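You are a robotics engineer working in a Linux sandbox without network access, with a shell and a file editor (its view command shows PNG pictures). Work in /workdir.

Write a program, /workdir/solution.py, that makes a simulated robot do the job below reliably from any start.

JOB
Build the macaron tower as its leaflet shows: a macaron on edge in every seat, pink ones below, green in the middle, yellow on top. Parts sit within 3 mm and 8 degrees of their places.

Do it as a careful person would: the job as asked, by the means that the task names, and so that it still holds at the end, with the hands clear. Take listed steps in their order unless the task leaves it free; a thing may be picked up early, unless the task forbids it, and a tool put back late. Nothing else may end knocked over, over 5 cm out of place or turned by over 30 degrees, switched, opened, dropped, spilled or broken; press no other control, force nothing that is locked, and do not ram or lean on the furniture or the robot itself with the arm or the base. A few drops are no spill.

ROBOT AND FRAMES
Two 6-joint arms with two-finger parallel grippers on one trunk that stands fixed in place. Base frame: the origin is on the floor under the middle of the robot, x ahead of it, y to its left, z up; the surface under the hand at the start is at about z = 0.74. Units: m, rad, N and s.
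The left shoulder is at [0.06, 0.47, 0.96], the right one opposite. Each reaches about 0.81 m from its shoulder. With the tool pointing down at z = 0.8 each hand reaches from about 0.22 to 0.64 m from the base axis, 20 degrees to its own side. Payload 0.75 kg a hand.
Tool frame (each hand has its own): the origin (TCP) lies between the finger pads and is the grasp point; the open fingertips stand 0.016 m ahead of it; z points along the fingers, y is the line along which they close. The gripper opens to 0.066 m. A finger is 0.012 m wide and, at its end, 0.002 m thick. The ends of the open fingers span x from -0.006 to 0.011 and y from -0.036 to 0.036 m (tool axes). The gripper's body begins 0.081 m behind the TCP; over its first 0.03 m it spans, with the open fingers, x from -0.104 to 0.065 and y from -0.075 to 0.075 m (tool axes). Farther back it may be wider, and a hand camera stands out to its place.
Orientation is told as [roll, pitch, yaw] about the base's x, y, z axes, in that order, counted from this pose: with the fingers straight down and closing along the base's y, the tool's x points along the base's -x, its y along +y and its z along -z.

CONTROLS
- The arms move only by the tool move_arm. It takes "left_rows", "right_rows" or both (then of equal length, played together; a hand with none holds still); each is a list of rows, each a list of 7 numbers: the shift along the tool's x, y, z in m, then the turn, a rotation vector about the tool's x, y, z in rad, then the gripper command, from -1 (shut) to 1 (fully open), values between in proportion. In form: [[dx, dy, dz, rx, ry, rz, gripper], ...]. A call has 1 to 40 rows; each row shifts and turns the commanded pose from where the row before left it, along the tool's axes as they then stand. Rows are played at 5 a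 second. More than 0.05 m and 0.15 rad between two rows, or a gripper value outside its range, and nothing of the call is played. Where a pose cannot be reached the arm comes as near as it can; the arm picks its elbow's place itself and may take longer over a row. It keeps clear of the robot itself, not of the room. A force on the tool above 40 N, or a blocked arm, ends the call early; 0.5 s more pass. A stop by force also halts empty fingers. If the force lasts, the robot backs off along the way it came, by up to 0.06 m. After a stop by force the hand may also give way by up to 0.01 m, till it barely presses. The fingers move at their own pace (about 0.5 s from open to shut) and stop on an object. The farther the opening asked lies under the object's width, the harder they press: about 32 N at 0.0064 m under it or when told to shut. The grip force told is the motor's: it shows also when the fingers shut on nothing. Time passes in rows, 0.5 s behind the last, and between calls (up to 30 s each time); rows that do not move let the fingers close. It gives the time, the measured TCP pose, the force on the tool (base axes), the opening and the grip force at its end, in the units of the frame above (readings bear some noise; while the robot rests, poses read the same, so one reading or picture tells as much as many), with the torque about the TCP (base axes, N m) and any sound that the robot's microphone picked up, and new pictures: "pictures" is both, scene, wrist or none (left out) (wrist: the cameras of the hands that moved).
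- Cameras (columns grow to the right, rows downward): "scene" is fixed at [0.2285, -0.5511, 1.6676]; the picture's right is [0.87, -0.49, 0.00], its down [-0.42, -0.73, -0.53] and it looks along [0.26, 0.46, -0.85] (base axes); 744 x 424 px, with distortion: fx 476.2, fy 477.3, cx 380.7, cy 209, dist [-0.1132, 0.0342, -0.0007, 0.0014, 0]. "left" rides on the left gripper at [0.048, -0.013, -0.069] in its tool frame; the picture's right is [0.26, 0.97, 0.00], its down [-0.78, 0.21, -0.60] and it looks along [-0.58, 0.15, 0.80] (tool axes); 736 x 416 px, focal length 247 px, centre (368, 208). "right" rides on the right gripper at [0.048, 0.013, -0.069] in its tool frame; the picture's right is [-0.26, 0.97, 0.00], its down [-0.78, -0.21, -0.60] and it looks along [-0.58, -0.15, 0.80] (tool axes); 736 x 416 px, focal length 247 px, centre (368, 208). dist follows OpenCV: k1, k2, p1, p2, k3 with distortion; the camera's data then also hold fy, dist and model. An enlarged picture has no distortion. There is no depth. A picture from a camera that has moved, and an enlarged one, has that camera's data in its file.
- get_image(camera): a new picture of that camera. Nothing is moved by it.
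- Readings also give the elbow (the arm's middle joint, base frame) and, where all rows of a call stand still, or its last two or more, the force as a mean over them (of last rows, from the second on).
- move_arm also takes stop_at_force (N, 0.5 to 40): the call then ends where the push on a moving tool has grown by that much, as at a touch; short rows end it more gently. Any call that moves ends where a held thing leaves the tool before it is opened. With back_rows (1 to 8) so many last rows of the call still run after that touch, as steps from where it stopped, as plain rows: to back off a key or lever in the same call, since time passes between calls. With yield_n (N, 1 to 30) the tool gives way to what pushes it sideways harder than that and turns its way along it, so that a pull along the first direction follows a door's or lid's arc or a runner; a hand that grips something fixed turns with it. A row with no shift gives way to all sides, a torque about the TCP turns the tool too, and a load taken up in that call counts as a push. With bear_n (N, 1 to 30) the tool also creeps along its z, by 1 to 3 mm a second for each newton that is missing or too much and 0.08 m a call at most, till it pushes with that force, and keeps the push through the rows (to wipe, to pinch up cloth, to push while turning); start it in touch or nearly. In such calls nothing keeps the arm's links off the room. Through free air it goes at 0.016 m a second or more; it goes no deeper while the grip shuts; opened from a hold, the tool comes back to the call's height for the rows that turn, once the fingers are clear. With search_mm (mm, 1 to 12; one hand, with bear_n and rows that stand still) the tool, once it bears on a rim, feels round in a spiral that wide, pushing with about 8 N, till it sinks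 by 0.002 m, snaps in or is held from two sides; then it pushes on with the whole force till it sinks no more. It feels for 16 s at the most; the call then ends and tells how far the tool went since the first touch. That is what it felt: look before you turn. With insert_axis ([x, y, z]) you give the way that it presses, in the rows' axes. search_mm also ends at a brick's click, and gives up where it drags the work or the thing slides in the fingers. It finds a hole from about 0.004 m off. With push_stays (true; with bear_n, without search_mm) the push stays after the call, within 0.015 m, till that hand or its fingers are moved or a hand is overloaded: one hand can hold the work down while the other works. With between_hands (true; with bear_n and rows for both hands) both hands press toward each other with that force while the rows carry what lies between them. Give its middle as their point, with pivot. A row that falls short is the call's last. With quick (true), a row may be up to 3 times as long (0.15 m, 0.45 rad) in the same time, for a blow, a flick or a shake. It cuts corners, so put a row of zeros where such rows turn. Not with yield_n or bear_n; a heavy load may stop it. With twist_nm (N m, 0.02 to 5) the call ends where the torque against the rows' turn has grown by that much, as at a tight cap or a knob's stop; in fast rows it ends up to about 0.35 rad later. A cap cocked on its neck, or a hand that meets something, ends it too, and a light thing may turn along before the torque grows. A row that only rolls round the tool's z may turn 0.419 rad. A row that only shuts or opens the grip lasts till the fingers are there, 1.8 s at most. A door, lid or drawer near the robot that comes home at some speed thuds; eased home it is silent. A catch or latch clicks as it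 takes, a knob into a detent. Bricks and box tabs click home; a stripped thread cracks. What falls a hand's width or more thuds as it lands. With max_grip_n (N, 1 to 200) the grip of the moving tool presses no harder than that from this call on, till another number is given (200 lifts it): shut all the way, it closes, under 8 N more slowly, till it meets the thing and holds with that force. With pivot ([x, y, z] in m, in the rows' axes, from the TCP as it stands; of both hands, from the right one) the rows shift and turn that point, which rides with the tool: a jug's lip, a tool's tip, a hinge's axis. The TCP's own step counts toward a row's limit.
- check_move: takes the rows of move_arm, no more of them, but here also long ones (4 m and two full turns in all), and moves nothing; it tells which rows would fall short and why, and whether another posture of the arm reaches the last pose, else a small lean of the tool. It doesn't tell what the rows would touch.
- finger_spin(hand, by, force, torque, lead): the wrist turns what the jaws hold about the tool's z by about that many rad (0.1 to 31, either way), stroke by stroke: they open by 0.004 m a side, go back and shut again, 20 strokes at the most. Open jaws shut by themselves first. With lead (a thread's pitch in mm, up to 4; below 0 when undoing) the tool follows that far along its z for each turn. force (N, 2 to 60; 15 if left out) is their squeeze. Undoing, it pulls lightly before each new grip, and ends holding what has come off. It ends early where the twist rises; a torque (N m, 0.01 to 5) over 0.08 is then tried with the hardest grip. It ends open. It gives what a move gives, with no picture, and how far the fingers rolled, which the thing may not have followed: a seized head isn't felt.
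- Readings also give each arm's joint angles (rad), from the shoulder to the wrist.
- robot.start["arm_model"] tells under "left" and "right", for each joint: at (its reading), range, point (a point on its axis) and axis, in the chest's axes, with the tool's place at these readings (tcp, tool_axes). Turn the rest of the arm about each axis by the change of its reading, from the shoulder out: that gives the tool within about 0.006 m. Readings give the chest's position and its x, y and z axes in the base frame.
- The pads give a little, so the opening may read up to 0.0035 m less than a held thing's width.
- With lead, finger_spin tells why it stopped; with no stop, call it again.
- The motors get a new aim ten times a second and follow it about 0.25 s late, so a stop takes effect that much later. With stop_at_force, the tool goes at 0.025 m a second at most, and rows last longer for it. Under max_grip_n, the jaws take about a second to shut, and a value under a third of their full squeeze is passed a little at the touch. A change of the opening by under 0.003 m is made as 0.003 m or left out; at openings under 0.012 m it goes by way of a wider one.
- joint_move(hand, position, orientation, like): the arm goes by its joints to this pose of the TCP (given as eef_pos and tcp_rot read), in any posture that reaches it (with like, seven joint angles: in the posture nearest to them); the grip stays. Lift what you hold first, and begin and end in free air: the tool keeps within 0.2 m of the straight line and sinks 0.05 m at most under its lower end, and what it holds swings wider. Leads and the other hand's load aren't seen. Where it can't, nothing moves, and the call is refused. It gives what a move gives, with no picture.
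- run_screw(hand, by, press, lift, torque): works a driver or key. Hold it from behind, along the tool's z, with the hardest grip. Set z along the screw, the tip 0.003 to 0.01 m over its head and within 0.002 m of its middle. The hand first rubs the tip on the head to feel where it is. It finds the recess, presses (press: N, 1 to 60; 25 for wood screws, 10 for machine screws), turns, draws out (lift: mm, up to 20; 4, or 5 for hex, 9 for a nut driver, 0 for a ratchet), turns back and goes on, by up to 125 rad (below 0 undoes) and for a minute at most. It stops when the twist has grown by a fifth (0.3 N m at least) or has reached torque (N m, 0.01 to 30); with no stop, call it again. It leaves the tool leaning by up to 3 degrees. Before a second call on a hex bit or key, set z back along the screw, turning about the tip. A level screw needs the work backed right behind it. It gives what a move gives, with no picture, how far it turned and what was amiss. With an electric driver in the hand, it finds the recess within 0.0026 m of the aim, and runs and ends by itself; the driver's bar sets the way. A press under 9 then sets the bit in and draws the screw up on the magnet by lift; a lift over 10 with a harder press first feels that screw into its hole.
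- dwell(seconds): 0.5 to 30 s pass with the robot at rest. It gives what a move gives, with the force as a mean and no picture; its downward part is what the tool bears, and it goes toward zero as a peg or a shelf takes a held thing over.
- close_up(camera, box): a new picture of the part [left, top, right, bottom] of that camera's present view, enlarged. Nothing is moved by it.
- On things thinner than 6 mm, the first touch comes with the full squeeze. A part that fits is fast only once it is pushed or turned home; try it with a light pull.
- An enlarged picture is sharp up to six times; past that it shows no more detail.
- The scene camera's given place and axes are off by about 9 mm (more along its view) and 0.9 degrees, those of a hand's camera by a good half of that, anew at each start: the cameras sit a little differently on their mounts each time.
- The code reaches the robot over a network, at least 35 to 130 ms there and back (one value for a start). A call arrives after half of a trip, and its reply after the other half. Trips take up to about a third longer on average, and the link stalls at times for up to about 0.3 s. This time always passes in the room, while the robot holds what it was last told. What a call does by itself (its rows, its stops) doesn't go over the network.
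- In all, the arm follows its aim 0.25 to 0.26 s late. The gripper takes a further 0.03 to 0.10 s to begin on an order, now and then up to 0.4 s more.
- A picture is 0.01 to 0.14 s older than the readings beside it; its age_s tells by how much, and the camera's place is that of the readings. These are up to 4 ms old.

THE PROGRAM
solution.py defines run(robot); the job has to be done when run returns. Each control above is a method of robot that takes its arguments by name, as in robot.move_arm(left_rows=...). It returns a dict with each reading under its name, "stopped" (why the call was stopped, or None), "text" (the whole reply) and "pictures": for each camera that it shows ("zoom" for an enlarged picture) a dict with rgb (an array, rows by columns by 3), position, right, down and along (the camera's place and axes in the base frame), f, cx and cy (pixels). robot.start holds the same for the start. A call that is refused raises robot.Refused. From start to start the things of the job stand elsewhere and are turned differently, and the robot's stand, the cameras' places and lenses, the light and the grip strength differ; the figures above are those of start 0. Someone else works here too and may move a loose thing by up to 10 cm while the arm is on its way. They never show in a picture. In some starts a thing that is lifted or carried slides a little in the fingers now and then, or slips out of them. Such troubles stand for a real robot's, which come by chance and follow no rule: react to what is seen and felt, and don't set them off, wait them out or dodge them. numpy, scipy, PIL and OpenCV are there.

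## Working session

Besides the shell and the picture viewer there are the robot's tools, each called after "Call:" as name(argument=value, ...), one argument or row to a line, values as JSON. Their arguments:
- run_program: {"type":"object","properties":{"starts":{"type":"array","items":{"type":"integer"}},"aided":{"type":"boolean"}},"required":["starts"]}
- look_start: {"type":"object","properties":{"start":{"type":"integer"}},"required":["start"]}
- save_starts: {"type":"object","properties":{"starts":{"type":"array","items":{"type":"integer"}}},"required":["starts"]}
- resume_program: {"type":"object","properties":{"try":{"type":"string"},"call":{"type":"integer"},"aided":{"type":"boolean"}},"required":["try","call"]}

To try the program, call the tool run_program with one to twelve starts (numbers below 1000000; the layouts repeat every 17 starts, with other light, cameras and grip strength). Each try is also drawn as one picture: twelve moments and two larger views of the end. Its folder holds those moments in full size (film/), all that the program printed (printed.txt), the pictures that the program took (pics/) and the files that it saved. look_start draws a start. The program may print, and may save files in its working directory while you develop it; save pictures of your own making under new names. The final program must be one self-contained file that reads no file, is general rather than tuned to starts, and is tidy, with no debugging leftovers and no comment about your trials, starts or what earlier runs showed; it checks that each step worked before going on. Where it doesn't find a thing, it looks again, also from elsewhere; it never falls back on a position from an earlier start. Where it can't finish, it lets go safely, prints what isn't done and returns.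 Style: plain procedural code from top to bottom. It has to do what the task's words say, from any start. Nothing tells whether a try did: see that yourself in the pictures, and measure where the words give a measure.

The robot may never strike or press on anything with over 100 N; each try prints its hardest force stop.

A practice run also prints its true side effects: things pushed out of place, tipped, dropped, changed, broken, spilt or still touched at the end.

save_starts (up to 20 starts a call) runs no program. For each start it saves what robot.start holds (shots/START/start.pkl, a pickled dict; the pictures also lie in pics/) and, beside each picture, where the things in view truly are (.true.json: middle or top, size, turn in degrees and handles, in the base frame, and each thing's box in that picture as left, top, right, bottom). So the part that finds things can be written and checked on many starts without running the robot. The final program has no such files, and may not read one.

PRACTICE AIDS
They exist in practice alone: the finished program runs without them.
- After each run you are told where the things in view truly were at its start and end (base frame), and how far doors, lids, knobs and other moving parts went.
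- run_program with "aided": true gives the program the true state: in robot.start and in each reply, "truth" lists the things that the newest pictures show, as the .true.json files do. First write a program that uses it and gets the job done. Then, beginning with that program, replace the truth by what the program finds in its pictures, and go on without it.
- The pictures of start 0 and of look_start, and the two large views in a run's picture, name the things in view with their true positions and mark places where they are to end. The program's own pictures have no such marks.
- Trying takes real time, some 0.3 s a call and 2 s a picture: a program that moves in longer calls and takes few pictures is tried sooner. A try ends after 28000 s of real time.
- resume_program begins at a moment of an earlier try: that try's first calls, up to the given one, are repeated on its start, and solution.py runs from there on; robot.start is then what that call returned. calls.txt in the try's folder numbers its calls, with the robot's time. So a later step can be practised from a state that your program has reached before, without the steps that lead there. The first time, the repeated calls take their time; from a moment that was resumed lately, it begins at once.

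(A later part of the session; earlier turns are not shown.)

Call:
run_program(
  starts=[45,46,47,48,49,50,51,52,53,54,55,38],
  aided=true,
)

```text
start 45: the program ran to its end; ended at 2475 s after 1238 calls; force stops 0; side effects: tower yellow1 on the floor; picture: runs/032_start45/film.png
truly, at the start (base frame, m): tower base middle [0.505, 0.0, 0.78], turned 168.0 degrees; middle tier middle [0.746, 0.31, 0.774], turned -175.0 degrees; top tier middle [0.691, -0.218, 0.779], turned -93.0 degrees; macaron middle [0.455, 0.325, 0.768], turned -179.0 degrees; macaron middle [0.456, 0.221, 0.768], turned -179.0 degrees; macaron middle [0.502, 0.273, 0.768], turned -179.0 degrees; macaron middle [0.547, 0.326, 0.768], turned -179.0 degrees; macaron middle [0.548, 0.274, 0.768], turned -179.0 degrees; macaron middle [0.488, -0.264, 0.768], turned -175.0 degrees; macaron middle [0.529, -0.209, 0.768], turned -175.0 degrees; macaron middle [0.539, -0.312, 0.768], turned -175.0 degrees; macaron middle [0.585, -0.308, 0.768], turned -175.0 degrees; macaron middle [0.456, 0.273, 0.768], turned -179.0 degrees; macaron middle [0.502, 0.221, 0.768], turned -179.0 degrees; macaron middle [0.548, 0.222, 0.768], turned -179.0 degrees; macaron middle [0.484, -0.213, 0.768], turned -175.0 degrees
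truly, at the end (base frame, m): tower base middle [0.347, 0.003, 0.78], turned 178.0 degrees; middle tier middle [0.347, 0.003, 0.842], turned 177.0 degrees; top tier middle [0.347, 0.003, 0.903], turned -62.0 degrees; macaron middle [0.399, 0.06, 0.778], turned 48.0 degrees; macaron middle [0.35, 0.08, 0.778], turned 88.0 degrees; macaron middle [0.299, 0.064, 0.778], turned 134.0 degrees; macaron middle [0.424, 0.014, 0.778], turned 111.0 degrees; macaron middle [0.318, -0.069, 0.779], turned -101.0 degrees; macaron middle [0.278, -0.033, 0.778], turned -156.0 degrees; macaron middle [0.371, -0.071, 0.778], turned -72.0 degrees; macaron middle [0.412, -0.038, 0.779], turned -43.0 degrees; macaron middle [0.318, -0.042, 0.834], turned -123.0 degrees; macaron middle [0.371, -0.045, 0.835], turned -36.0 degrees; macaron middle [0.401, 0.0, 0.834], turned -86.0 degrees; macaron middle [1.293, 0.653, 0.011], turned 154.0 degrees; macaron middle [0.319, -0.011, 0.89], turned -146.0 degrees
Not done: the yellow macarons.
real 5578 s, cpu 956 s

start 46: the program ran to its end; ended at 1481 s after 778 calls; force stops 0; side effects: none; picture: runs/032_start46/film.png
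truly, at the start (base frame, m): tower base middle [0.42, 0.065, 0.78], turned 20.0 degrees; middle tier middle [0.689, 0.325, 0.774], turned 126.0 degrees; top tier middle [0.618, -0.205, 0.779], turned -117.0 degrees; macaron middle [0.383, 0.378, 0.768], turned -180.0 degrees; macaron middle [0.383, 0.274, 0.768], turned -180.0 degrees; macaron middle [0.429, 0.326, 0.768], turned 180.0 degrees; macaron middle [0.475, 0.378, 0.768], turned -180.0 degrees; macaron middle [0.475, 0.326, 0.768], turned -180.0 degrees; macaron middle [0.404, -0.196, 0.768], turned 178.0 degrees; macaron middle [0.452, -0.146, 0.768], turned 178.0 degrees; macaron middle [0.447, -0.25, 0.768], turned 178.0 degrees; macaron middle [0.493, -0.252, 0.768], turned 178.0 degrees; macaron middle [0.383, 0.326, 0.768], turned -180.0 degrees; macaron middle [0.429, 0.274, 0.768], turned 180.0 degrees; macaron middle [0.475, 0.274, 0.768], turned -180.0 degrees; macaron middle [0.406, -0.144, 0.768], turned 178.0 degrees
truly, at the end (base frame, m): tower base middle [0.347, 0.012, 0.78], turned 23.0 degrees; middle tier middle [0.348, 0.012, 0.842], turned 24.0 degrees; top tier middle [0.225, -0.102, 0.779], turned -49.0 degrees; macaron middle [0.393, 0.074, 0.779], turned 77.0 degrees; macaron middle [0.342, 0.089, 0.779], turned 47.0 degrees; macaron middle [0.294, 0.068, 0.779], turned 122.0 degrees; macaron middle [0.27, 0.021, 0.779], turned 173.0 degrees; macaron middle [0.423, 0.03, 0.778], turned 13.0 degrees; macaron middle [0.325, -0.063, 0.778], turned -108.0 degrees; macaron middle [0.282, -0.032, 0.779], turned -150.0 degrees; macaron middle [0.378, -0.059, 0.779], turned -81.0 degrees; macaron middle [0.417, -0.023, 0.779], turned -52.0 degrees; macaron middle [0.354, 0.065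, 0.834], turned 82.0 degrees; macaron middle [0.305, 0.044, 0.835], turned 112.0 degrees; macaron middle [0.397, 0.033, 0.834], turned 24.0 degrees; macaron middle [0.342, -0.041, 0.834], turned -96.0 degrees
Not done: the top tier, the yellow macarons.
real 3698 s, cpu 487 s

start 47: the program ran to its end; ended at 1703 s after 981 calls; force stops 0; side effects: none; picture: runs/032_start47/film.png
truly, at the start (base frame, m): tower base middle [0.569, 0.046, 0.78], turned 4.0 degrees; middle tier middle [0.695, 0.317, 0.774], turned -88.0 degrees; top tier middle [0.678, -0.155, 0.779], turned -93.0 degrees; macaron middle [0.446, 0.376, 0.768], turned 171.0 degrees; macaron middle [0.429, 0.273, 0.768], turned 171.0 degrees; macaron middle [0.483, 0.317, 0.768], turned 171.0 degrees; macaron middle [0.537, 0.361, 0.768], turned 171.0 degrees; macaron middle [0.528, 0.31, 0.768], turned 171.0 degrees; macaron middle [0.482, -0.215, 0.768], turned -179.0 degrees; macaron middle [0.527, -0.162, 0.768], turned -179.0 degrees; macaron middle [0.53, -0.266, 0.768], turned -179.0 degrees; macaron middle [0.576, -0.265, 0.768], turned -179.0 degrees; macaron middle [0.438, 0.325, 0.768], turned 171.0 degrees; macaron middle [0.475, 0.266, 0.768], turned 171.0 degrees; macaron middle [0.52, 0.259, 0.768], turned 171.0 degrees; macaron middle [0.481, -0.163, 0.768], turned -179.0 degrees
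truly, at the end (base frame, m): tower base middle [0.356, 0.005, 0.78], turned 10.0 degrees; middle tier middle [0.357, 0.006, 0.842], turned -110.0 degrees; top tier middle [0.356, 0.006, 0.903], turned -111.0 degrees; macaron middle [0.317, 0.073, 0.779], turned 120.0 degrees; macaron middle [0.37, 0.082, 0.778], turned 84.0 degrees; macaron middle [0.416, 0.055, 0.778], turned 40.0 degrees; macaron middle [0.434, 0.005, 0.779], turned -17.0 degrees; macaron middle [0.283, 0.032, 0.779], turned 174.0 degrees; macaron middle [0.37, -0.072, 0.779], turned -71.0 degrees; macaron middle [0.416, -0.045, 0.779], turned -137.0 degrees; macaron middle [0.318, -0.062, 0.778], turned -58.0 degrees; macaron middle [0.284, -0.021, 0.779], turned -169.0 degrees; macaron middle [0.409, 0.015, 0.835], turned -37.0 degrees; macaron middle [0.339, -0.045, 0.834], turned -48.0 degrees; macaron middle [0.392, -0.035, 0.835], turned -14.0 degrees; macaron middle [0.304, -0.004, 0.835], turned 124.0 degrees
The tower is built.
real 4189 s, cpu 519 s

start 48: the program ran to its end; ended at 1735 s after 1063 calls; force stops 0; side effects: house fir up2 broken; picture: runs/032_start48/film.png
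truly, at the start (base frame, m): tower base middle [0.513, 0.128, 0.78], turned -105.0 degrees; middle tier middle [0.727, 0.387, 0.774], turned 101.0 degrees; top tier middle [0.613, -0.158, 0.779], turned 1.0 degrees; macaron middle [0.444, 0.44, 0.768], turned 172.0 degrees; macaron middle [0.43, 0.337, 0.768], turned 172.0 degrees; macaron middle [0.482, 0.382, 0.768], turned 172.0 degrees; macaron middle [0.535, 0.428, 0.768], turned 172.0 degrees; macaron middle [0.528, 0.376, 0.768], turned 172.0 degrees; macaron middle [0.413, -0.134, 0.768], turned -173.0 degrees; macaron middle [0.452, -0.076, 0.768], turned -173.0 degrees; macaron middle [0.465, -0.18, 0.768], turned -173.0 degrees; macaron middle [0.51, -0.174, 0.768], turned -173.0 degrees; macaron middle [0.437, 0.388, 0.768], turned 172.0 degrees; macaron middle [0.475, 0.331, 0.768], turned 172.0 degrees; macaron middle [0.521, 0.325, 0.768], turned 172.0 degrees; macaron middle [0.406, -0.082, 0.768], turned -173.0 degrees
truly, at the end (base frame, m): tower base middle [0.344, 0.075, 0.78], turned -108.0 degrees; middle tier middle [0.343, 0.074, 0.842], turned 132.0 degrees; top tier middle [0.344, 0.074, 0.903], turned 11.0 degrees; macaron middle [0.302, 0.141, 0.779], turned 112.0 degrees; macaron middle [0.354, 0.152, 0.778], turned 82.0 degrees; macaron middle [0.401, 0.127, 0.778], turned 39.0 degrees; macaron middle [0.27, 0.099, 0.778], turned 162.0 degrees; macaron middle [0.36, -0.001, 0.778], turned -16.0 degrees; macaron middle [0.405, 0.028, 0.779], turned -5.0 degrees; macaron middle [0.307, 0.006, 0.778], turned -118.0 degrees; macaron middle [0.271, 0.045, 0.779], turned 153.0 degrees; macaron middle [0.36, 0.125, 0.835], turned 119.0 degrees; macaron middle [0.307, 0.114, 0.834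], turned 132.0 degrees; macaron middle [0.291, 0.063, 0.834], turned 130.0 degrees; macaron middle [0.368, 0.095, 0.89], turned 41.0 degrees; macaron middle [0.35, 0.043, 0.891], turned -27.0 degrees
The tower is built.
real 4550 s, cpu 497 s

start 49: the program ran to its end; ended at 2311 s after 1357 calls; force stops 0; side effects: house fir low1 broken; picture: runs/032_start49/film.png
truly, at the start (base frame, m): tower base middle [0.498, 0.001, 0.78], turned -79.0 degrees; middle tier middle [0.625, 0.284, 0.774], turned 35.0 degrees; top tier middle [0.637, -0.263, 0.779], turned 15.0 degrees; macaron middle [0.384, 0.335, 0.768], turned 158.0 degrees; macaron middle [0.346, 0.239, 0.768], turned 158.0 degrees; macaron middle [0.408, 0.27, 0.768], turned 158.0 degrees; macaron middle [0.47, 0.301, 0.768], turned 158.0 degrees; macaron middle [0.45, 0.253, 0.768], turned 158.0 degrees; macaron middle [0.424, -0.24, 0.768], turned 169.0 degrees; macaron middle [0.479, -0.198, 0.768], turned 169.0 degrees; macaron middle [0.459, -0.3, 0.768], turned 169.0 degrees; macaron middle [0.504, -0.309, 0.768], turned 169.0 degrees; macaron middle [0.365, 0.287, 0.768], turned 158.0 degrees; macaron middle [0.388, 0.222, 0.768], turned 158.0 degrees; macaron middle [0.431, 0.204, 0.768], turned 158.0 degrees; macaron middle [0.434, -0.189, 0.768], turned 169.0 degrees
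truly, at the end (base frame, m): tower base middle [0.34, 0.0, 0.78], turned -79.0 degrees; middle tier middle [0.34, 0.0, 0.842], turned 159.0 degrees; top tier middle [0.339, 0.0, 0.903], turned 39.0 degrees; macaron middle [0.312, 0.072, 0.778], turned 111.0 degrees; macaron middle [0.365, 0.073, 0.778], turned 71.0 degrees; macaron middle [0.406, 0.04, 0.779], turned 117.0 degrees; macaron middle [0.416, -0.012, 0.779], turned -36.0 degrees; macaron middle [0.272, 0.037, 0.779], turned 126.0 degrees; macaron middle [0.342, -0.078, 0.778], turned -89.0 degrees; macaron middle [0.391, -0.059, 0.779], turned -58.0 degrees; macaron middle [0.291, -0.061, 0.778], turned -129.0 degrees; macaron middle [0.264, -0.015, 0.778], turned 108.0 degrees; macaron middle [0.331, 0.053, 0.835], turned 145.0 degrees; macaron middle [0.381, 0.034, 0.834], turned 39.0 degrees; macaron middle [0.29, 0.019, 0.835], turned 140.0 degrees; macaron middle [0.349, -0.053, 0.835], turned 81.0 degrees
The tower is built.
real 5369 s, cpu 756 s

start 50: the program ran to its end; ended at 1300 s after 645 calls; force stops 0; side effects: tower green2 on the floor; picture: runs/032_start50/film.png
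truly, at the start (base frame, m): tower base middle [0.57, 0.062, 0.78], turned -16.0 degrees; middle tier middle [0.687, 0.359, 0.774], turned 126.0 degrees; top tier middle [0.624, -0.223, 0.779], turned -109.0 degrees; macaron middle [0.396, 0.384, 0.768], turned 160.0 degrees; macaron middle [0.361, 0.286, 0.768], turned 161.0 degrees; macaron middle [0.422, 0.319, 0.768], turned 161.0 degrees; macaron middle [0.482, 0.353, 0.768], turned 160.0 degrees; macaron middle [0.465, 0.304, 0.768], turned 160.0 degrees; macaron middle [0.409, -0.231, 0.768], turned -179.0 degrees; macaron middle [0.455, -0.178, 0.768], turned -179.0 degrees; macaron middle [0.456, -0.282, 0.768], turned -179.0 degrees; macaron middle [0.502, -0.282, 0.768], turned -179.0 degrees; macaron middle [0.378, 0.335, 0.768], turned 160.0 degrees; macaron middle [0.404, 0.27, 0.768], turned 161.0 degrees; macaron middle [0.448, 0.255, 0.768], turned 160.0 degrees; macaron middle [0.409, -0.179, 0.768], turned -179.0 degrees
truly, at the end (base frame, m): tower base middle [0.359, 0.003, 0.78], turned -11.0 degrees; middle tier middle [0.36, 0.003, 0.842], turned 109.0 degrees; top tier middle [0.624, -0.223, 0.779], turned -109.0 degrees; macaron middle [0.399, 0.069, 0.778], turned 59.0 degrees; macaron middle [0.347, 0.079, 0.779], turned 114.0 degrees; macaron middle [0.301, 0.054, 0.779], turned 127.0 degrees; macaron middle [0.282, 0.004, 0.778], turned 179.0 degrees; macaron middle [0.432, 0.028, 0.779], turned 46.0 degrees; macaron middle [0.344, -0.073, 0.778], turned -101.0 degrees; macaron middle [0.299, -0.046, 0.778], turned -135.0 degrees; macaron middle [0.397, -0.065, 0.779], turned -70.0 degrees; macaron middle [0.432, -0.025, 0.778], turned -21.0 degrees; macaron middle [0.81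, 1.286, 0.011], turned -169.0 degrees; macaron middle [0.377, -0.048, 0.834], turned -69.0 degrees; macaron middle [0.455, -0.23, 0.768], turned 1.0 degrees; macaron middle [0.501, -0.229, 0.768], turned 1.0 degrees
Not done: the green macarons, the top tier, the yellow macarons.
real 3297 s, cpu 488 s

start 51: the program ran to its end; ended at 2120 s after 1218 calls; force stops 0; side effects: tower yellow1 on the floor; picture: runs/032_start51/film.png
truly, at the start (base frame, m): tower base middle [0.624, -0.096, 0.78], turned 93.0 degrees; middle tier middle [0.73, 0.193, 0.774], turned -57.0 degrees; top tier middle [0.683, -0.309, 0.779], turned -111.0 degrees; macaron middle [0.441, 0.192, 0.768], turned -152.0 degrees; macaron middle [0.491, 0.1, 0.768], turned -152.0 degrees; macaron middle [0.506, 0.168, 0.768], turned -152.0 degrees; macaron middle [0.522, 0.236, 0.768], turned -151.0 degrees; macaron middle [0.547, 0.19, 0.768], turned -151.0 degrees; macaron middle [0.443, -0.386, 0.768], turned -143.0 degrees; macaron middle [0.449, -0.317, 0.768], turned -143.0 degrees; macaron middle [0.511, -0.4, 0.768], turned -143.0 degrees; macaron middle [0.548, -0.373, 0.768], turned -143.0 degrees; macaron middle [0.466, 0.146, 0.768], turned -152.0 degrees; macaron middle [0.531, 0.122, 0.768], turned -152.0 degrees; macaron middle [0.571, 0.144, 0.768], turned -152.0 degrees; macaron middle [0.412, -0.344, 0.768], turned -143.0 degrees
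truly, at the end (base frame, m): tower base middle [0.345, -0.032, 0.78], turned 98.0 degrees; middle tier middle [0.345, -0.033, 0.842], turned -22.0 degrees; top tier middle [0.346, -0.032, 0.903], turned -22.0 degrees; macaron middle [0.396, 0.026, 0.778], turned 47.0 degrees; macaron middle [0.347, 0.045, 0.778], turned 88.0 degrees; macaron middle [0.297, 0.029, 0.778], turned 128.0 degrees; macaron middle [0.269, -0.017, 0.778], turned 168.0 degrees; macaron middle [0.316, -0.104, 0.778], turned -105.0 degrees; macaron middle [0.411, -0.073, 0.779], turned -41.0 degrees; macaron middle [0.369, -0.106, 0.778], turned -72.0 degrees; macaron middle [0.277, -0.069, 0.778], turned -152.0 degrees; macaron middle [0.296, -0.012, 0.834], turned -126.0 degrees; macaron middle [0.353, -0.086, 0.834], turned -144.0 degrees; macaron middle [0.303, -0.065, 0.834], turned -146.0 degrees; macaron middle [0.395, -0.053, 0.835], turned 67.0 degrees; macaron middle [0.387, 0.287, 0.011], turned -87.0 degrees
Not done: the yellow macarons.
real 5012 s, cpu 734 s

start 52: the program ran to its end; ended at 1813 s after 961 calls; force stops 0; side effects: none; picture: runs/032_start52/film.png
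truly, at the start (base frame, m): tower base middle [0.379, -0.075, 0.78], turned 71.0 degrees; middle tier middle [0.718, 0.164, 0.774], turned -72.0 degrees; top tier middle [0.673, -0.334, 0.779], turned -107.0 degrees; macaron middle [0.46, 0.226, 0.768], turned -166.0 degrees; macaron middle [0.484, 0.125, 0.768], turned -167.0 degrees; macaron middle [0.517, 0.186, 0.768], turned -166.0 degrees; macaron middle [0.549, 0.247, 0.768], turned -166.0 degrees; macaron middle [0.562, 0.197, 0.768], turned -166.0 degrees; macaron middle [0.465, -0.367, 0.768], turned -176.0 degrees; macaron middle [0.507, -0.312, 0.768], turned -176.0 degrees; macaron middle [0.514, -0.416, 0.768], turned -176.0 degrees; macaron middle [0.56, -0.413, 0.768], turned -176.0 degrees; macaron middle [0.472, 0.175, 0.768], turned -166.0 degrees; macaron middle [0.529, 0.135, 0.768], turned -166.0 degrees; macaron middle [0.574, 0.146, 0.768], turned -166.0 degrees; macaron middle [0.461, -0.315, 0.768], turned -176.0 degrees
truly, at the end (base frame, m): tower base middle [0.339, -0.014, 0.78], turned 67.0 degrees; middle tier middle [0.339, -0.013, 0.842], turned -53.0 degrees; top tier middle [0.34, -0.013, 0.903], turned -53.0 degrees; macaron middle [0.381, 0.052, 0.778], turned 57.0 degrees; macaron middle [0.329, 0.063, 0.778], turned 90.0 degrees; macaron middle [0.282, 0.039, 0.778], turned 137.0 degrees; macaron middle [0.262, -0.01, 0.778], turned 177.0 degrees; macaron middle [0.413, 0.01, 0.779], turned 48.0 degrees; macaron middle [0.323, -0.089, 0.778], turned -103.0 degrees; macaron middle [0.278, -0.061, 0.779], turned -124.0 degrees; macaron middle [0.375, -0.083, 0.779], turned -141.0 degrees; macaron middle [0.411, -0.044, 0.778], turned -23.0 degrees; macaron middle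 [0.307, 0.03, 0.835], turned 172.0 degrees; macaron middle [0.392, -0.007, 0.835], turned -59.0 degrees; macaron middle [0.319, -0.063, 0.834], turned -113.0 degrees; macaron middle [0.372, -0.056, 0.834], turned -53.0 degrees
The tower is built.
real 4526 s, cpu 636 s

start 53: the program ran to its end; ended at 2008 s after 982 calls; force stops 0; side effects: none; picture: runs/032_start53/film.png
truly, at the start (base frame, m): tower base middle [0.364, -0.013, 0.78], turned -103.0 degrees; middle tier middle [0.694, 0.295, 0.774], turned 144.0 degrees; top tier middle [0.637, -0.168, 0.779], turned -116.0 degrees; macaron middle [0.383, 0.292, 0.768], turned -178.0 degrees; macaron middle [0.386, 0.188, 0.768], turned -179.0 degrees; macaron middle [0.43, 0.242, 0.768], turned -178.0 degrees; macaron middle [0.475, 0.295, 0.768], turned -178.0 degrees; macaron middle [0.476, 0.243, 0.768], turned -178.0 degrees; macaron middle [0.413, -0.266, 0.768], turned 168.0 degrees; macaron middle [0.469, -0.225, 0.768], turned 168.0 degrees; macaron middle [0.448, -0.327, 0.768], turned 168.0 degrees; macaron middle [0.493, -0.336, 0.768], turned 168.0 degrees; macaron middle [0.384, 0.24, 0.768], turned -178.0 degrees; macaron middle [0.432, 0.19, 0.768], turned -178.0 degrees; macaron middle [0.478, 0.191, 0.768], turned -178.0 degrees; macaron middle [0.424, -0.215, 0.768], turned 168.0 degrees
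truly, at the end (base frame, m): tower base middle [0.364, -0.013, 0.78], turned -103.0 degrees; middle tier middle [0.364, -0.013, 0.842], turned 138.0 degrees; top tier middle [0.637, -0.168, 0.779], turned -116.0 degrees; macaron middle [0.317, 0.049, 0.778], turned 127.0 degrees; macaron middle [0.368, 0.065, 0.778], turned 88.0 degrees; macaron middle [0.417, 0.044, 0.778], turned 47.0 degrees; macaron middle [0.289, 0.004, 0.778], turned 173.0 degrees; macaron middle [0.387, -0.087, 0.778], turned -170.0 degrees; macaron middle [0.43, -0.055, 0.778], turned -29.0 degrees; macaron middle [0.334, -0.084, 0.778], turned -120.0 degrees; macaron middle [0.295, -0.048, 0.778], turned -153.0 degrees; macaron middle [0.376, 0.039, 0.834], turned 73.0 degrees; macaron middle [0.325, 0.023, 0.834], turned 140.0 degrees; macaron middle [0.66, -0.026, 0.751], turned 57.0 degrees; macaron middle [0.353, -0.065, 0.834], turned 141.0 degrees; macaron middle [0.404, -0.049, 0.835], turned -3.0 degrees
Not done: the green macarons, the top tier, the yellow macarons.
real 4930 s, cpu 888 s

start 54: the program ran to its end; ended at 1441 s after 794 calls; force stops 0; side effects: none; picture: runs/032_start54/film.png
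truly, at the start (base frame, m): tower base middle [0.512, -0.006, 0.78], turned -116.0 degrees; middle tier middle [0.744, 0.269, 0.774], turned -1.0 degrees; top tier middle [0.647, -0.24, 0.779], turned -102.0 degrees; macaron middle [0.422, 0.313, 0.768], turned 175.0 degrees; macaron middle [0.413, 0.21, 0.768], turned 175.0 degrees; macaron middle [0.463, 0.257, 0.768], turned 175.0 degrees; macaron middle [0.514, 0.305, 0.768], turned 175.0 degrees; macaron middle [0.509, 0.253, 0.768], turned 175.0 degrees; macaron middle [0.435, -0.268, 0.768], turned 170.0 degrees; macaron middle [0.49, -0.225, 0.768], turned 170.0 degrees; macaron middle [0.472, -0.327, 0.768], turned 170.0 degrees; macaron middle [0.517, -0.335, 0.768], turned 170.0 degrees; macaron middle [0.418, 0.262, 0.768], turned 175.0 degrees; macaron middle [0.459, 0.206, 0.768], turned 175.0 degrees; macaron middle [0.504, 0.201, 0.768], turned 175.0 degrees; macaron middle [0.445, -0.217, 0.768], turned 170.0 degrees
truly, at the end (base frame, m): tower base middle [0.35, -0.009, 0.78], turned -119.0 degrees; middle tier middle [0.35, -0.01, 0.842], turned 1.0 degrees; top tier middle [0.351, -0.01, 0.903], turned 1.0 degrees; macaron middle [0.375, 0.064, 0.778], turned 64.0 degrees; macaron middle [0.322, 0.063, 0.778], turned 111.0 degrees; macaron middle [0.282, 0.028, 0.778], turned 154.0 degrees; macaron middle [0.273, -0.024, 0.778], turned -169.0 degrees; macaron middle [0.416, 0.03, 0.778], turned 31.0 degrees; macaron middle [0.351, -0.087, 0.778], turned -90.0 degrees; macaron middle [0.301, -0.07, 0.779], turned -151.0 degrees; macaron middle [0.4, -0.068, 0.779], turned -82.0 degrees; macaron middle [0.426, -0.022, 0.778], turned -9.0 degrees; macaron middle [0.323, 0.036, 0.834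], turned 121.0 degrees; macaron middle [0.376, 0.037, 0.835], turned 36.0 degrees; macaron middle [0.296, -0.01, 0.834], turned -179.0 degrees; macaron middle [0.378, -0.055, 0.835], turned -20.0 degrees
The tower is built.
real 3628 s, cpu 441 s

start 55: the program ran to its end; ended at 1684 s after 934 calls; force stops 0; side effects: none; picture: runs/032_start55/film.png
truly, at the start (base frame, m): tower base middle [0.535, 0.028, 0.78], turned 102.0 degrees; middle tier middle [0.739, 0.259, 0.774], turned 90.0 degrees; top tier middle [0.616, -0.228, 0.779], turned -131.0 degrees; macaron middle [0.384, 0.33, 0.768], turned 169.0 degrees; macaron middle [0.364, 0.228, 0.768], turned 169.0 degrees; macaron middle [0.419, 0.271, 0.768], turned 169.0 degrees; macaron middle [0.474, 0.313, 0.768], turned 169.0 degrees; macaron middle [0.464, 0.262, 0.768], turned 169.0 degrees; macaron middle [0.392, -0.273, 0.768], turned -170.0 degrees; macaron middle [0.428, -0.214, 0.768], turned -170.0 degrees; macaron middle [0.446, -0.316, 0.768], turned -170.0 degrees; macaron middle [0.491, -0.309, 0.768], turned -170.0 degrees; macaron middle [0.374, 0.279, 0.768], turned 169.0 degrees; macaron middle [0.41, 0.22, 0.768], turned 169.0 degrees; macaron middle [0.455, 0.211, 0.768], turned 169.0 degrees; macaron middle [0.383, -0.222, 0.768], turned -170.0 degrees
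truly, at the end (base frame, m): tower base middle [0.338, 0.002, 0.78], turned 108.0 degrees; middle tier middle [0.339, 0.002, 0.842], turned -12.0 degrees; top tier middle [0.338, 0.001, 0.903], turned -133.0 degrees; macaron middle [0.328, 0.079, 0.778], turned 98.0 degrees; macaron middle [0.321, -0.074, 0.779], turned 159.0 degrees; macaron middle [0.379, 0.068, 0.779], turned 68.0 degrees; macaron middle [0.412, 0.026, 0.778], turned 18.0 degrees; macaron middle [0.374, -0.067, 0.778], turned -62.0 degrees; macaron middle [0.281, 0.054, 0.778], turned 142.0 degrees; macaron middle [0.277, -0.046, 0.778], turned -142.0 degrees; macaron middle [0.26, 0.005, 0.779], turned 178.0 degrees; macaron middle [0.322, 0.053, 0.834], turned 108.0 degrees; macaron middle [0.375, 0.041, 0.835], turned -11.0 degrees; macaron middle [0.286, 0.013, 0.835], turned -133.0 degrees; macaron middle [0.303, -0.038, 0.834], turned -132.0 degrees; macaron middle [0.315, 0.022, 0.89], turned 137.0 degrees
The tower is built.
real 4266 s, cpu 528 s

start 38: the program ran to its end; ended at 1979 s after 1037 calls; force stops 0; side effects: none; picture: runs/032_start38/film.png
truly, at the start (base frame, m): tower base middle [0.535, 0.028, 0.78], turned 102.0 degrees; middle tier middle [0.739, 0.259, 0.774], turned 90.0 degrees; top tier middle [0.616, -0.228, 0.779], turned -131.0 degrees; macaron middle [0.384, 0.33, 0.768], turned 169.0 degrees; macaron middle [0.364, 0.228, 0.768], turned 169.0 degrees; macaron middle [0.419, 0.271, 0.768], turned 169.0 degrees; macaron middle [0.474, 0.313, 0.768], turned 169.0 degrees; macaron middle [0.464, 0.262, 0.768], turned 169.0 degrees; macaron middle [0.392, -0.273, 0.768], turned -170.0 degrees; macaron middle [0.428, -0.214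, 0.768], turned -170.0 degrees; macaron middle [0.446, -0.316, 0.768], turned -170.0 degrees; macaron middle [0.491, -0.309, 0.768], turned -170.0 degrees; macaron middle [0.374, 0.279, 0.768], turned 169.0 degrees; macaron middle [0.41, 0.22, 0.768], turned 169.0 degrees; macaron middle [0.455, 0.211, 0.768], turned 169.0 degrees; macaron middle [0.383, -0.222, 0.768], turned -170.0 degrees
truly, at the end (base frame, m): tower base middle [0.343, 0.005, 0.78], turned 109.0 degrees; middle tier middle [0.343, 0.004, 0.842], turned 108.0 degrees; top tier middle [0.342, 0.005, 0.903], turned -132.0 degrees; macaron middle [0.383, 0.071, 0.778], turned 59.0 degrees; macaron middle [0.331, 0.081, 0.779], turned 108.0 degrees; macaron middle [0.285, 0.056, 0.778], turned 139.0 degrees; macaron middle [0.264, 0.007, 0.779], turned 179.0 degrees; macaron middle [0.416, 0.03, 0.778], turned 27.0 degrees; macaron middle [0.327, -0.071, 0.778], turned -101.0 degrees; macaron middle [0.415, -0.024, 0.779], turned 68.0 degrees; macaron middle [0.38, -0.063, 0.778], turned -67.0 degrees; macaron middle [0.282, -0.043, 0.778], turned -141.0 degrees; macaron middle [0.326, 0.055, 0.834], turned 111.0 degrees; macaron middle [0.378, 0.044, 0.835], turned -2.0 degrees; macaron middle [0.29, 0.015, 0.835], turned -145.0 degrees; macaron middle [0.36, -0.046, 0.835], turned -49.0 degrees
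The tower is built.
real 4703 s, cpu 650 s
```

```bash
cd /workdir; for s in 45 46 47 48 49 50 51 52 53 54 55 38; do echo "== $s"; grep -h "DROP\|BELIEF\|BADLY\|BLOCKED\|FAILED\|!!!\|refused" runs/032_start$s/log.txt | cut -c1-100 | sed 's/  */ /g' | tr '\n' ';' | cut -c1-1300; echo; done
```

```text
== 45
 240 460s DROP 2 17 [0.53 0.24 0.885] ; 241 462s PUT FAILED 0 [528.9 239.4 886.0 | 17.3 -177.3 0.0] ; 526 936s DROP 1 29 [0.46 0.273 0.911] ; 527 938s PUT FAILED 0 [461.0 271.5 915.0 | -4.6 179.3 0.5] ; 603 1083s BELIEF SHIFT rack [19.6 43.2 0.0 | -0.0 -0.0 -12.0] ; 605 1086s TAKE FAILED ; 725 1286s !!! None ['heard: thud'] ; 725 1286s DROP 13 21 [ 0.445 -0.052 0.95 ] ; 726 1289s PUT FAILED 0 [444.9 -52.6 950.7 | -95.7 138.7 -0.5] ; 804 1423s !!! stopped in row 1 (right hand): the held thing left the tool; the commanded pose is no; 805 1424s TIER FAILED 0.0211 [689.9 -206.0 832.0 | -49.2 137.4 15.3] ; 916 1624s !!! None ['heard: thud, thud'] ; 916 1624s DROP 10 35 [0.488 0.254 1.01 ] ; 917 1628s PUT FAILED 0 [487.9 252.5 1010.6 | -75.3 -160.1 -16.0] ; 939 1680s TAKE FAILED ;1023 1900s TAKE FAILED ;1029 1919s TAKE FAILED ;1090 2065s TAKE FAILED ;

== 46
 143 301s BELIEF SHIFT base [54.6 -27.1 0.0 | 0.0 0.0 -0.0] ; 145 308s PUT FAILED 0.0228 [365.1 -85.7 891.3 | 165.0 -28.5 -2.0] ; 702 1272s DROP 20 23 [0.343 0.01 0.948] ; 703 1274s TIER FAILED 0.0186 [343.3 10.2 945.9 | -61.9 153.8 8.2] ;

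== 47
 217 397s !!! None ['heard: thud'] ; 217 397s DROP 10 15 [ 0.319 -0.044 0.887] ; 218 399s PUT FAILED 0 [319.9 -43.4 887.1 | -49.3 -169.9 14.9] ; 288 501s BELIEF SHIFT base [66.9 48.6 0.0 | 0.0 -0.0 -0.0] ; 290 506s PUT FAILED 0.0226 [365.1 88.2 886.6 | 97.5 -147.6 -13.1] ; 329 576s !!! None ['heard: thud'] ; 329 576s DROP 8 15 [ 0.431 -0.063 0.888] ; 330 579s PUT FAILED 0 [431.4 -64.5 888.7 | -54.7 168.2 -9.9] ; 589 1002s TAKE FAILED ; 856 1457s !!! None ['heard: thud'] ; 856 1457s DROP 28 33 [ 0.346 -0.039 1.01 ] ; 857 1461s PUT FAILED 0 [347.1 -36.9 1009.5 | -116.2 -132.5 -4.6] ;

== 48
 758 1313s BELIEF SHIFT rack [-73.1 41.5 0.0 | 0.0 -0.0 0.0] ; 760 1318s TAKE FAILED ; 782 1353s !!! None ['heard: thud'] ; 782 1353s DROP 5 27 [ 0.495 -0.071 1.021] ; 783 1357s PUT FAILED 0 [494.5 -70.3 1020.9 | -121.1 112.1 18.1] ; 839 1433s BLOCKED [-12.0 -5.3 -5.4 | 0.3 -1.1 0.7] ; 860 1455s BLOCKED [-5.7 -3.6 -0.7 | 0.3 -0.4 -0.1] ; 861 1457s TAKE FAILED ; 894 1510s BLOCKED [2.6 2.4 -3.6 | -0.5 0.3 -0.2] ; 907 1524s BLOCKED [1.9 2.6 -3.5 | -0.4 0.3 -0.1] ; 910 1526s TAKE FAILED ; 987 1620s TAKE FAILED ;

== 49
 91 226s BELIEF SHIFT rack [-19.2 -41.2 0.0 | 0.0 -0.0 -0.0] ; 93 233s TAKE FAILED ; 190 395s DROP 5 15 [0.423 0.141 0.893] ; 191 397s PUT FAILED 0 [425.5 141.6 893.7 | 59.7 167.4 7.5] ; 270 523s BLOCKED [20.0 -3.4 -18.2 | 0.0 -1.4 0.9] ; 311 565s TAKE FAILED ; 606 1009s !!! None ['heard: thud'] ; 606 1009s DROP 12 21 [ 0.365 -0.078 0.891] ; 607 1012s PUT FAILED 0 [365.3 -77.4 890.2 | 101.4 -140.6 -5.9] ; 651 1088s BLOCKED [1.0 -0.5 -2.5 | 0.2 -0.2 -0.8] ; 761 1247s !!! None ['heard: thud'] ; 761 1247s DROP 14 23 [0.433 0.054 0.913] ; 762 1248s TIER FAILED 0 [433.5 54.8 913.2 | 19.5 169.9 -1.2] ; 910 1527s !!! stopped in row 3 (right hand): the held thing left the tool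; the commanded pose is no; 926 1560s TAKE FAILED ; 940 1593s TAKE FAILED ;1101 1863s BELIEF SHIFT rack [-50.2 6.4 0.0 | 0.0 0.0 0.0] ;1103 1866s TAKE FAILED ;1177 1999s BELIEF SHIFT top tier [-59.4 -39.1 0.0 | 0.0 0.0 -0.0] ;

== 50
 481 883s BELIEF SHIFT rack [-92.3 24.9 0.0 | 0.0 -0.0 0.0] ; 483 886s TAKE FAILED ; 534 984s !!! None ['heard: thud'] ; 534 984s DROP 11 16 [0.375 0.036 0.943] ; 535 986s !!! None ['heard: thud, thud'] ; 535 986s PUT FAILED 0 [376.5 36.1 943.4 | 61.6 155.6 8.8] ; 560 1064s TAKE FAILED ;

== 51
 507 865s !!! None ['heard: thud'] ; 507 865s DROP 8 29 [ 0.431 -0.27 0.955] ; 508 868s PUT FAILED 0 [432.7 -268.8 955.3 | 108.1 -139.0 -1.4] ; 648 1116s DROP 1 17 [0.567 0.143 0.915] ; 649 1119s PUT FAILED 0 [566.9 143.1 919.7 | -165.0 -44.3 -28.9] ; 709 1194s BLOCKED [2.4 7.7 -7.3 | -1.0 0.1 -0.0] ; 712 1195s TAKE FAILED ; 791 1315s !!! stopped in row 1 (right hand): the held thing left the tool; the commanded pose is no; 791 1315s PUT FAILED 0 [517.5 -330.1 813.8 | 56.7 -170.1 -0.6] ; 818 1352s !!! stopped in row 6 (right hand): the held thing left the tool; the commanded pose is no; 818 1352s PUT FAILED 0.0036 [521.3 -330.9 941.5 | 56.8 -169.6 -0.5] ; 843 1389s BLOCKED [15.9 0.2 -8.6 | -0.2 -0.0 0.2] ; 855 1401s BLOCKED [18.5 -0.4 -10.3 | -0.0 -0.2 -0.0] ; 858 1402s TAKE FAILED ;1009 1671s !!! None ['heard: thud'] ;1009 1671s DROP 3 19 [0.483 0.215 0.977] ;1010 1675s !!! None ['heard: thud'] ;1010 1675s PUT FAILED 0 [483.4 215.0 980.7 | 85.0 145.4 -13.2] ;1045 1768s TAKE FAILED ;1136 1932s TAKE FAILED ;1142 1948s TAKE FAILED ;1165 1993s !!! None ['right hand out of reach, approached as far as the arm can: row 11 (row 11: the;

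== 52
 71 173s BLOCKED [2.7 1.3 3.4 | -0.6 0.7 0.2] ; 218 436s !!! None ['heard: thud'] ; 218 436s DROP 16 18 [ 0.363 -0.07 0.888] ; 219 439s PUT FAILED 0 [364.6 -69.6 888.2 | -44.0 171.6 -15.0] ; 357 664s BELIEF SHIFT rack [-5.1 60.4 0.0 | 0.0 -0.0 0.0] ; 359 668s TAKE FAILED ; 481 877s !!! None ['heard: thud'] ; 481 877s DROP 15 24 [ 0.438 -0.002 0.912] ; 482 879s TIER FAILED 0 [437.5 0.3 912.3 | 13.8 142.8 -3.7] ; 612 1127s BELIEF SHIFT middle tier [-26.5 -91.9 0.0 | 0.0 -0.0 0.0] ; 614 1135s PUT FAILED 0.0225 [403.2 -116.9 949.2 | 165.8 -34.0 -16.7] ; 778 1460s BELIEF SHIFT top tier [-85.5 48.5 0.0 | -0.0 -0.0 2.2] ; 872 1637s BADLY SEATED top tier 1 ;

== 53
 118 279s DROP 11 36 [ 0.419 -0.199 0.892] ; 119 281s PUT FAILED 0 [420.2 -198.0 891.8 | 81.3 -160.0 5.6] ; 145 331s !!! stopped in row 6 (right hand): the held thing left the tool; the commanded pose is no; 145 331s PUT FAILED 0.0234 [421.9 -263.5 889.0 | -38.6 -147.1 -7.3] ; 441 836s !!! None ['heard: thud'] ; 441 836s DROP 11 24 [0.565 0.094 0.913] ; 442 838s TIER FAILED 0 [562.8 95.3 913.3 | 45.9 145.7 -9.3] ; 551 1020s DROP 26 33 [ 0.368 -0.056 0.946] ; 552 1022s PUT FAILED 0 [368.0 -56.1 946.4 | 165.6 -40.9 0.2] ; 698 1258s !!! stopped in row 9 (left hand): the held thing left the tool; the commanded pose is now; 698 1258s PUT FAILED 0 [470.7 151.1 944.6 | 25.9 175.0 3.4] ; 729 1310s DROP 21 37 [ 0.39 -0.019 0.948] ; 730 1314s PUT FAILED 0 [389.6 -18.6 948.9 | 81.6 128.9 36.6] ; 781 1486s TAKE FAILED ; 905 1842s TAKE FAILED ;

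== 54
 573 990s BELIEF SHIFT rack [-59.9 -28.7 0.0 | -0.0 -0.0 5.5] ; 575 993s TAKE FAILED ;

== 55
 77 190s DROP 12 13 [0.329 0.063 0.89 ] ; 78 193s PUT FAILED 0 [329.9 62.7 889.7 | 12.1 -178.1 -15.9] ; 104 255s BELIEF SHIFT base [-43.0 -68.3 0.0 | -0.0 -0.0 -0.0] ; 106 263s PUT FAILED 0.0411 [298.3 -218.0 894.4 | -82.9 105.5 38.0] ; 136 328s !!! None ["right hand out of reach, approached as far as the arm can: row 8 (row 8: the a; 172 392s BELIEF SHIFT rack [66.7 -2.1 0.0 | 0.0 -0.0 -6.0] ; 175 398s !!! None ['right hand out of reach, approached as far as the arm can: row 12 (row 12: joi; 175 398s TAKE FAILED ; 323 633s BADLY SEATED base 2 ; 348 683s BLOCKED [2.6 -2.3 4.6 | 0.2 0.7 0.3] ; 634 1150s BELIEF SHIFT middle tier [-23.8 -35.4 0.0 | -0.0 -0.0 0.0] ; 636 1154s PUT FAILED 0.0225 [348.6 68.8 946.1 | 64.8 154.2 7.7] ;

== 38
 276 524s BELIEF SHIFT base [36.5 -37.2 0.0 | 0.0 -0.0 -11.7] ; 278 528s DROP 7 22 [ 0.397 -0.155 0.889] ; 279 530s PUT FAILED 0 [398.3 -154.3 888.5 | 67.9 -160.9 -1.9] ; 381 688s BLOCKED [4.1 0.2 -3.3 | 0.4 0.5 0.2] ; 385 693s BLOCKED [3.6 0.1 -4.1 | 0.3 0.6 -0.1] ; 387 695s PUT FAILED 0.041 [416.5 -36.6 807.7 | -11.5 -143.7 -30.2] ; 517 929s DROP 22 26 [ 0.355 -0.011 0.91 ] ; 518 931s TIER FAILED 0 [354.6 -10.8 908.9 | 3.2 135.4 -1.7] ; 543 1014s BELIEF SHIFT middle tier [21.2 45.1 0.0 | 0.0 0.0 0.0] ; 825 1528s !!! None ['heard: thud'] ; 825 1528s DROP 4 22 [ 0.655 -0.15 0.969] ; 826 1530s TIER FAILED 0 [654.2 -148.9 972.4 | -52.9 137.9 20.4] ; 892 1656s BELIEF SHIFT top tier [40.4 -17.6 0.0 | -0.0 -0.0 7.5] ; 894 1664s !!! None ['heard: thud'] ; 894 1664s DROP 26 33 [ 0.391 -0.069 1.009] ; 895 1668s PUT FAILED 0 [390.7 -68.1 1009.2 | -103.7 144.9 3.0] ;
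```

View /workdir/runs/032_start48/film.png

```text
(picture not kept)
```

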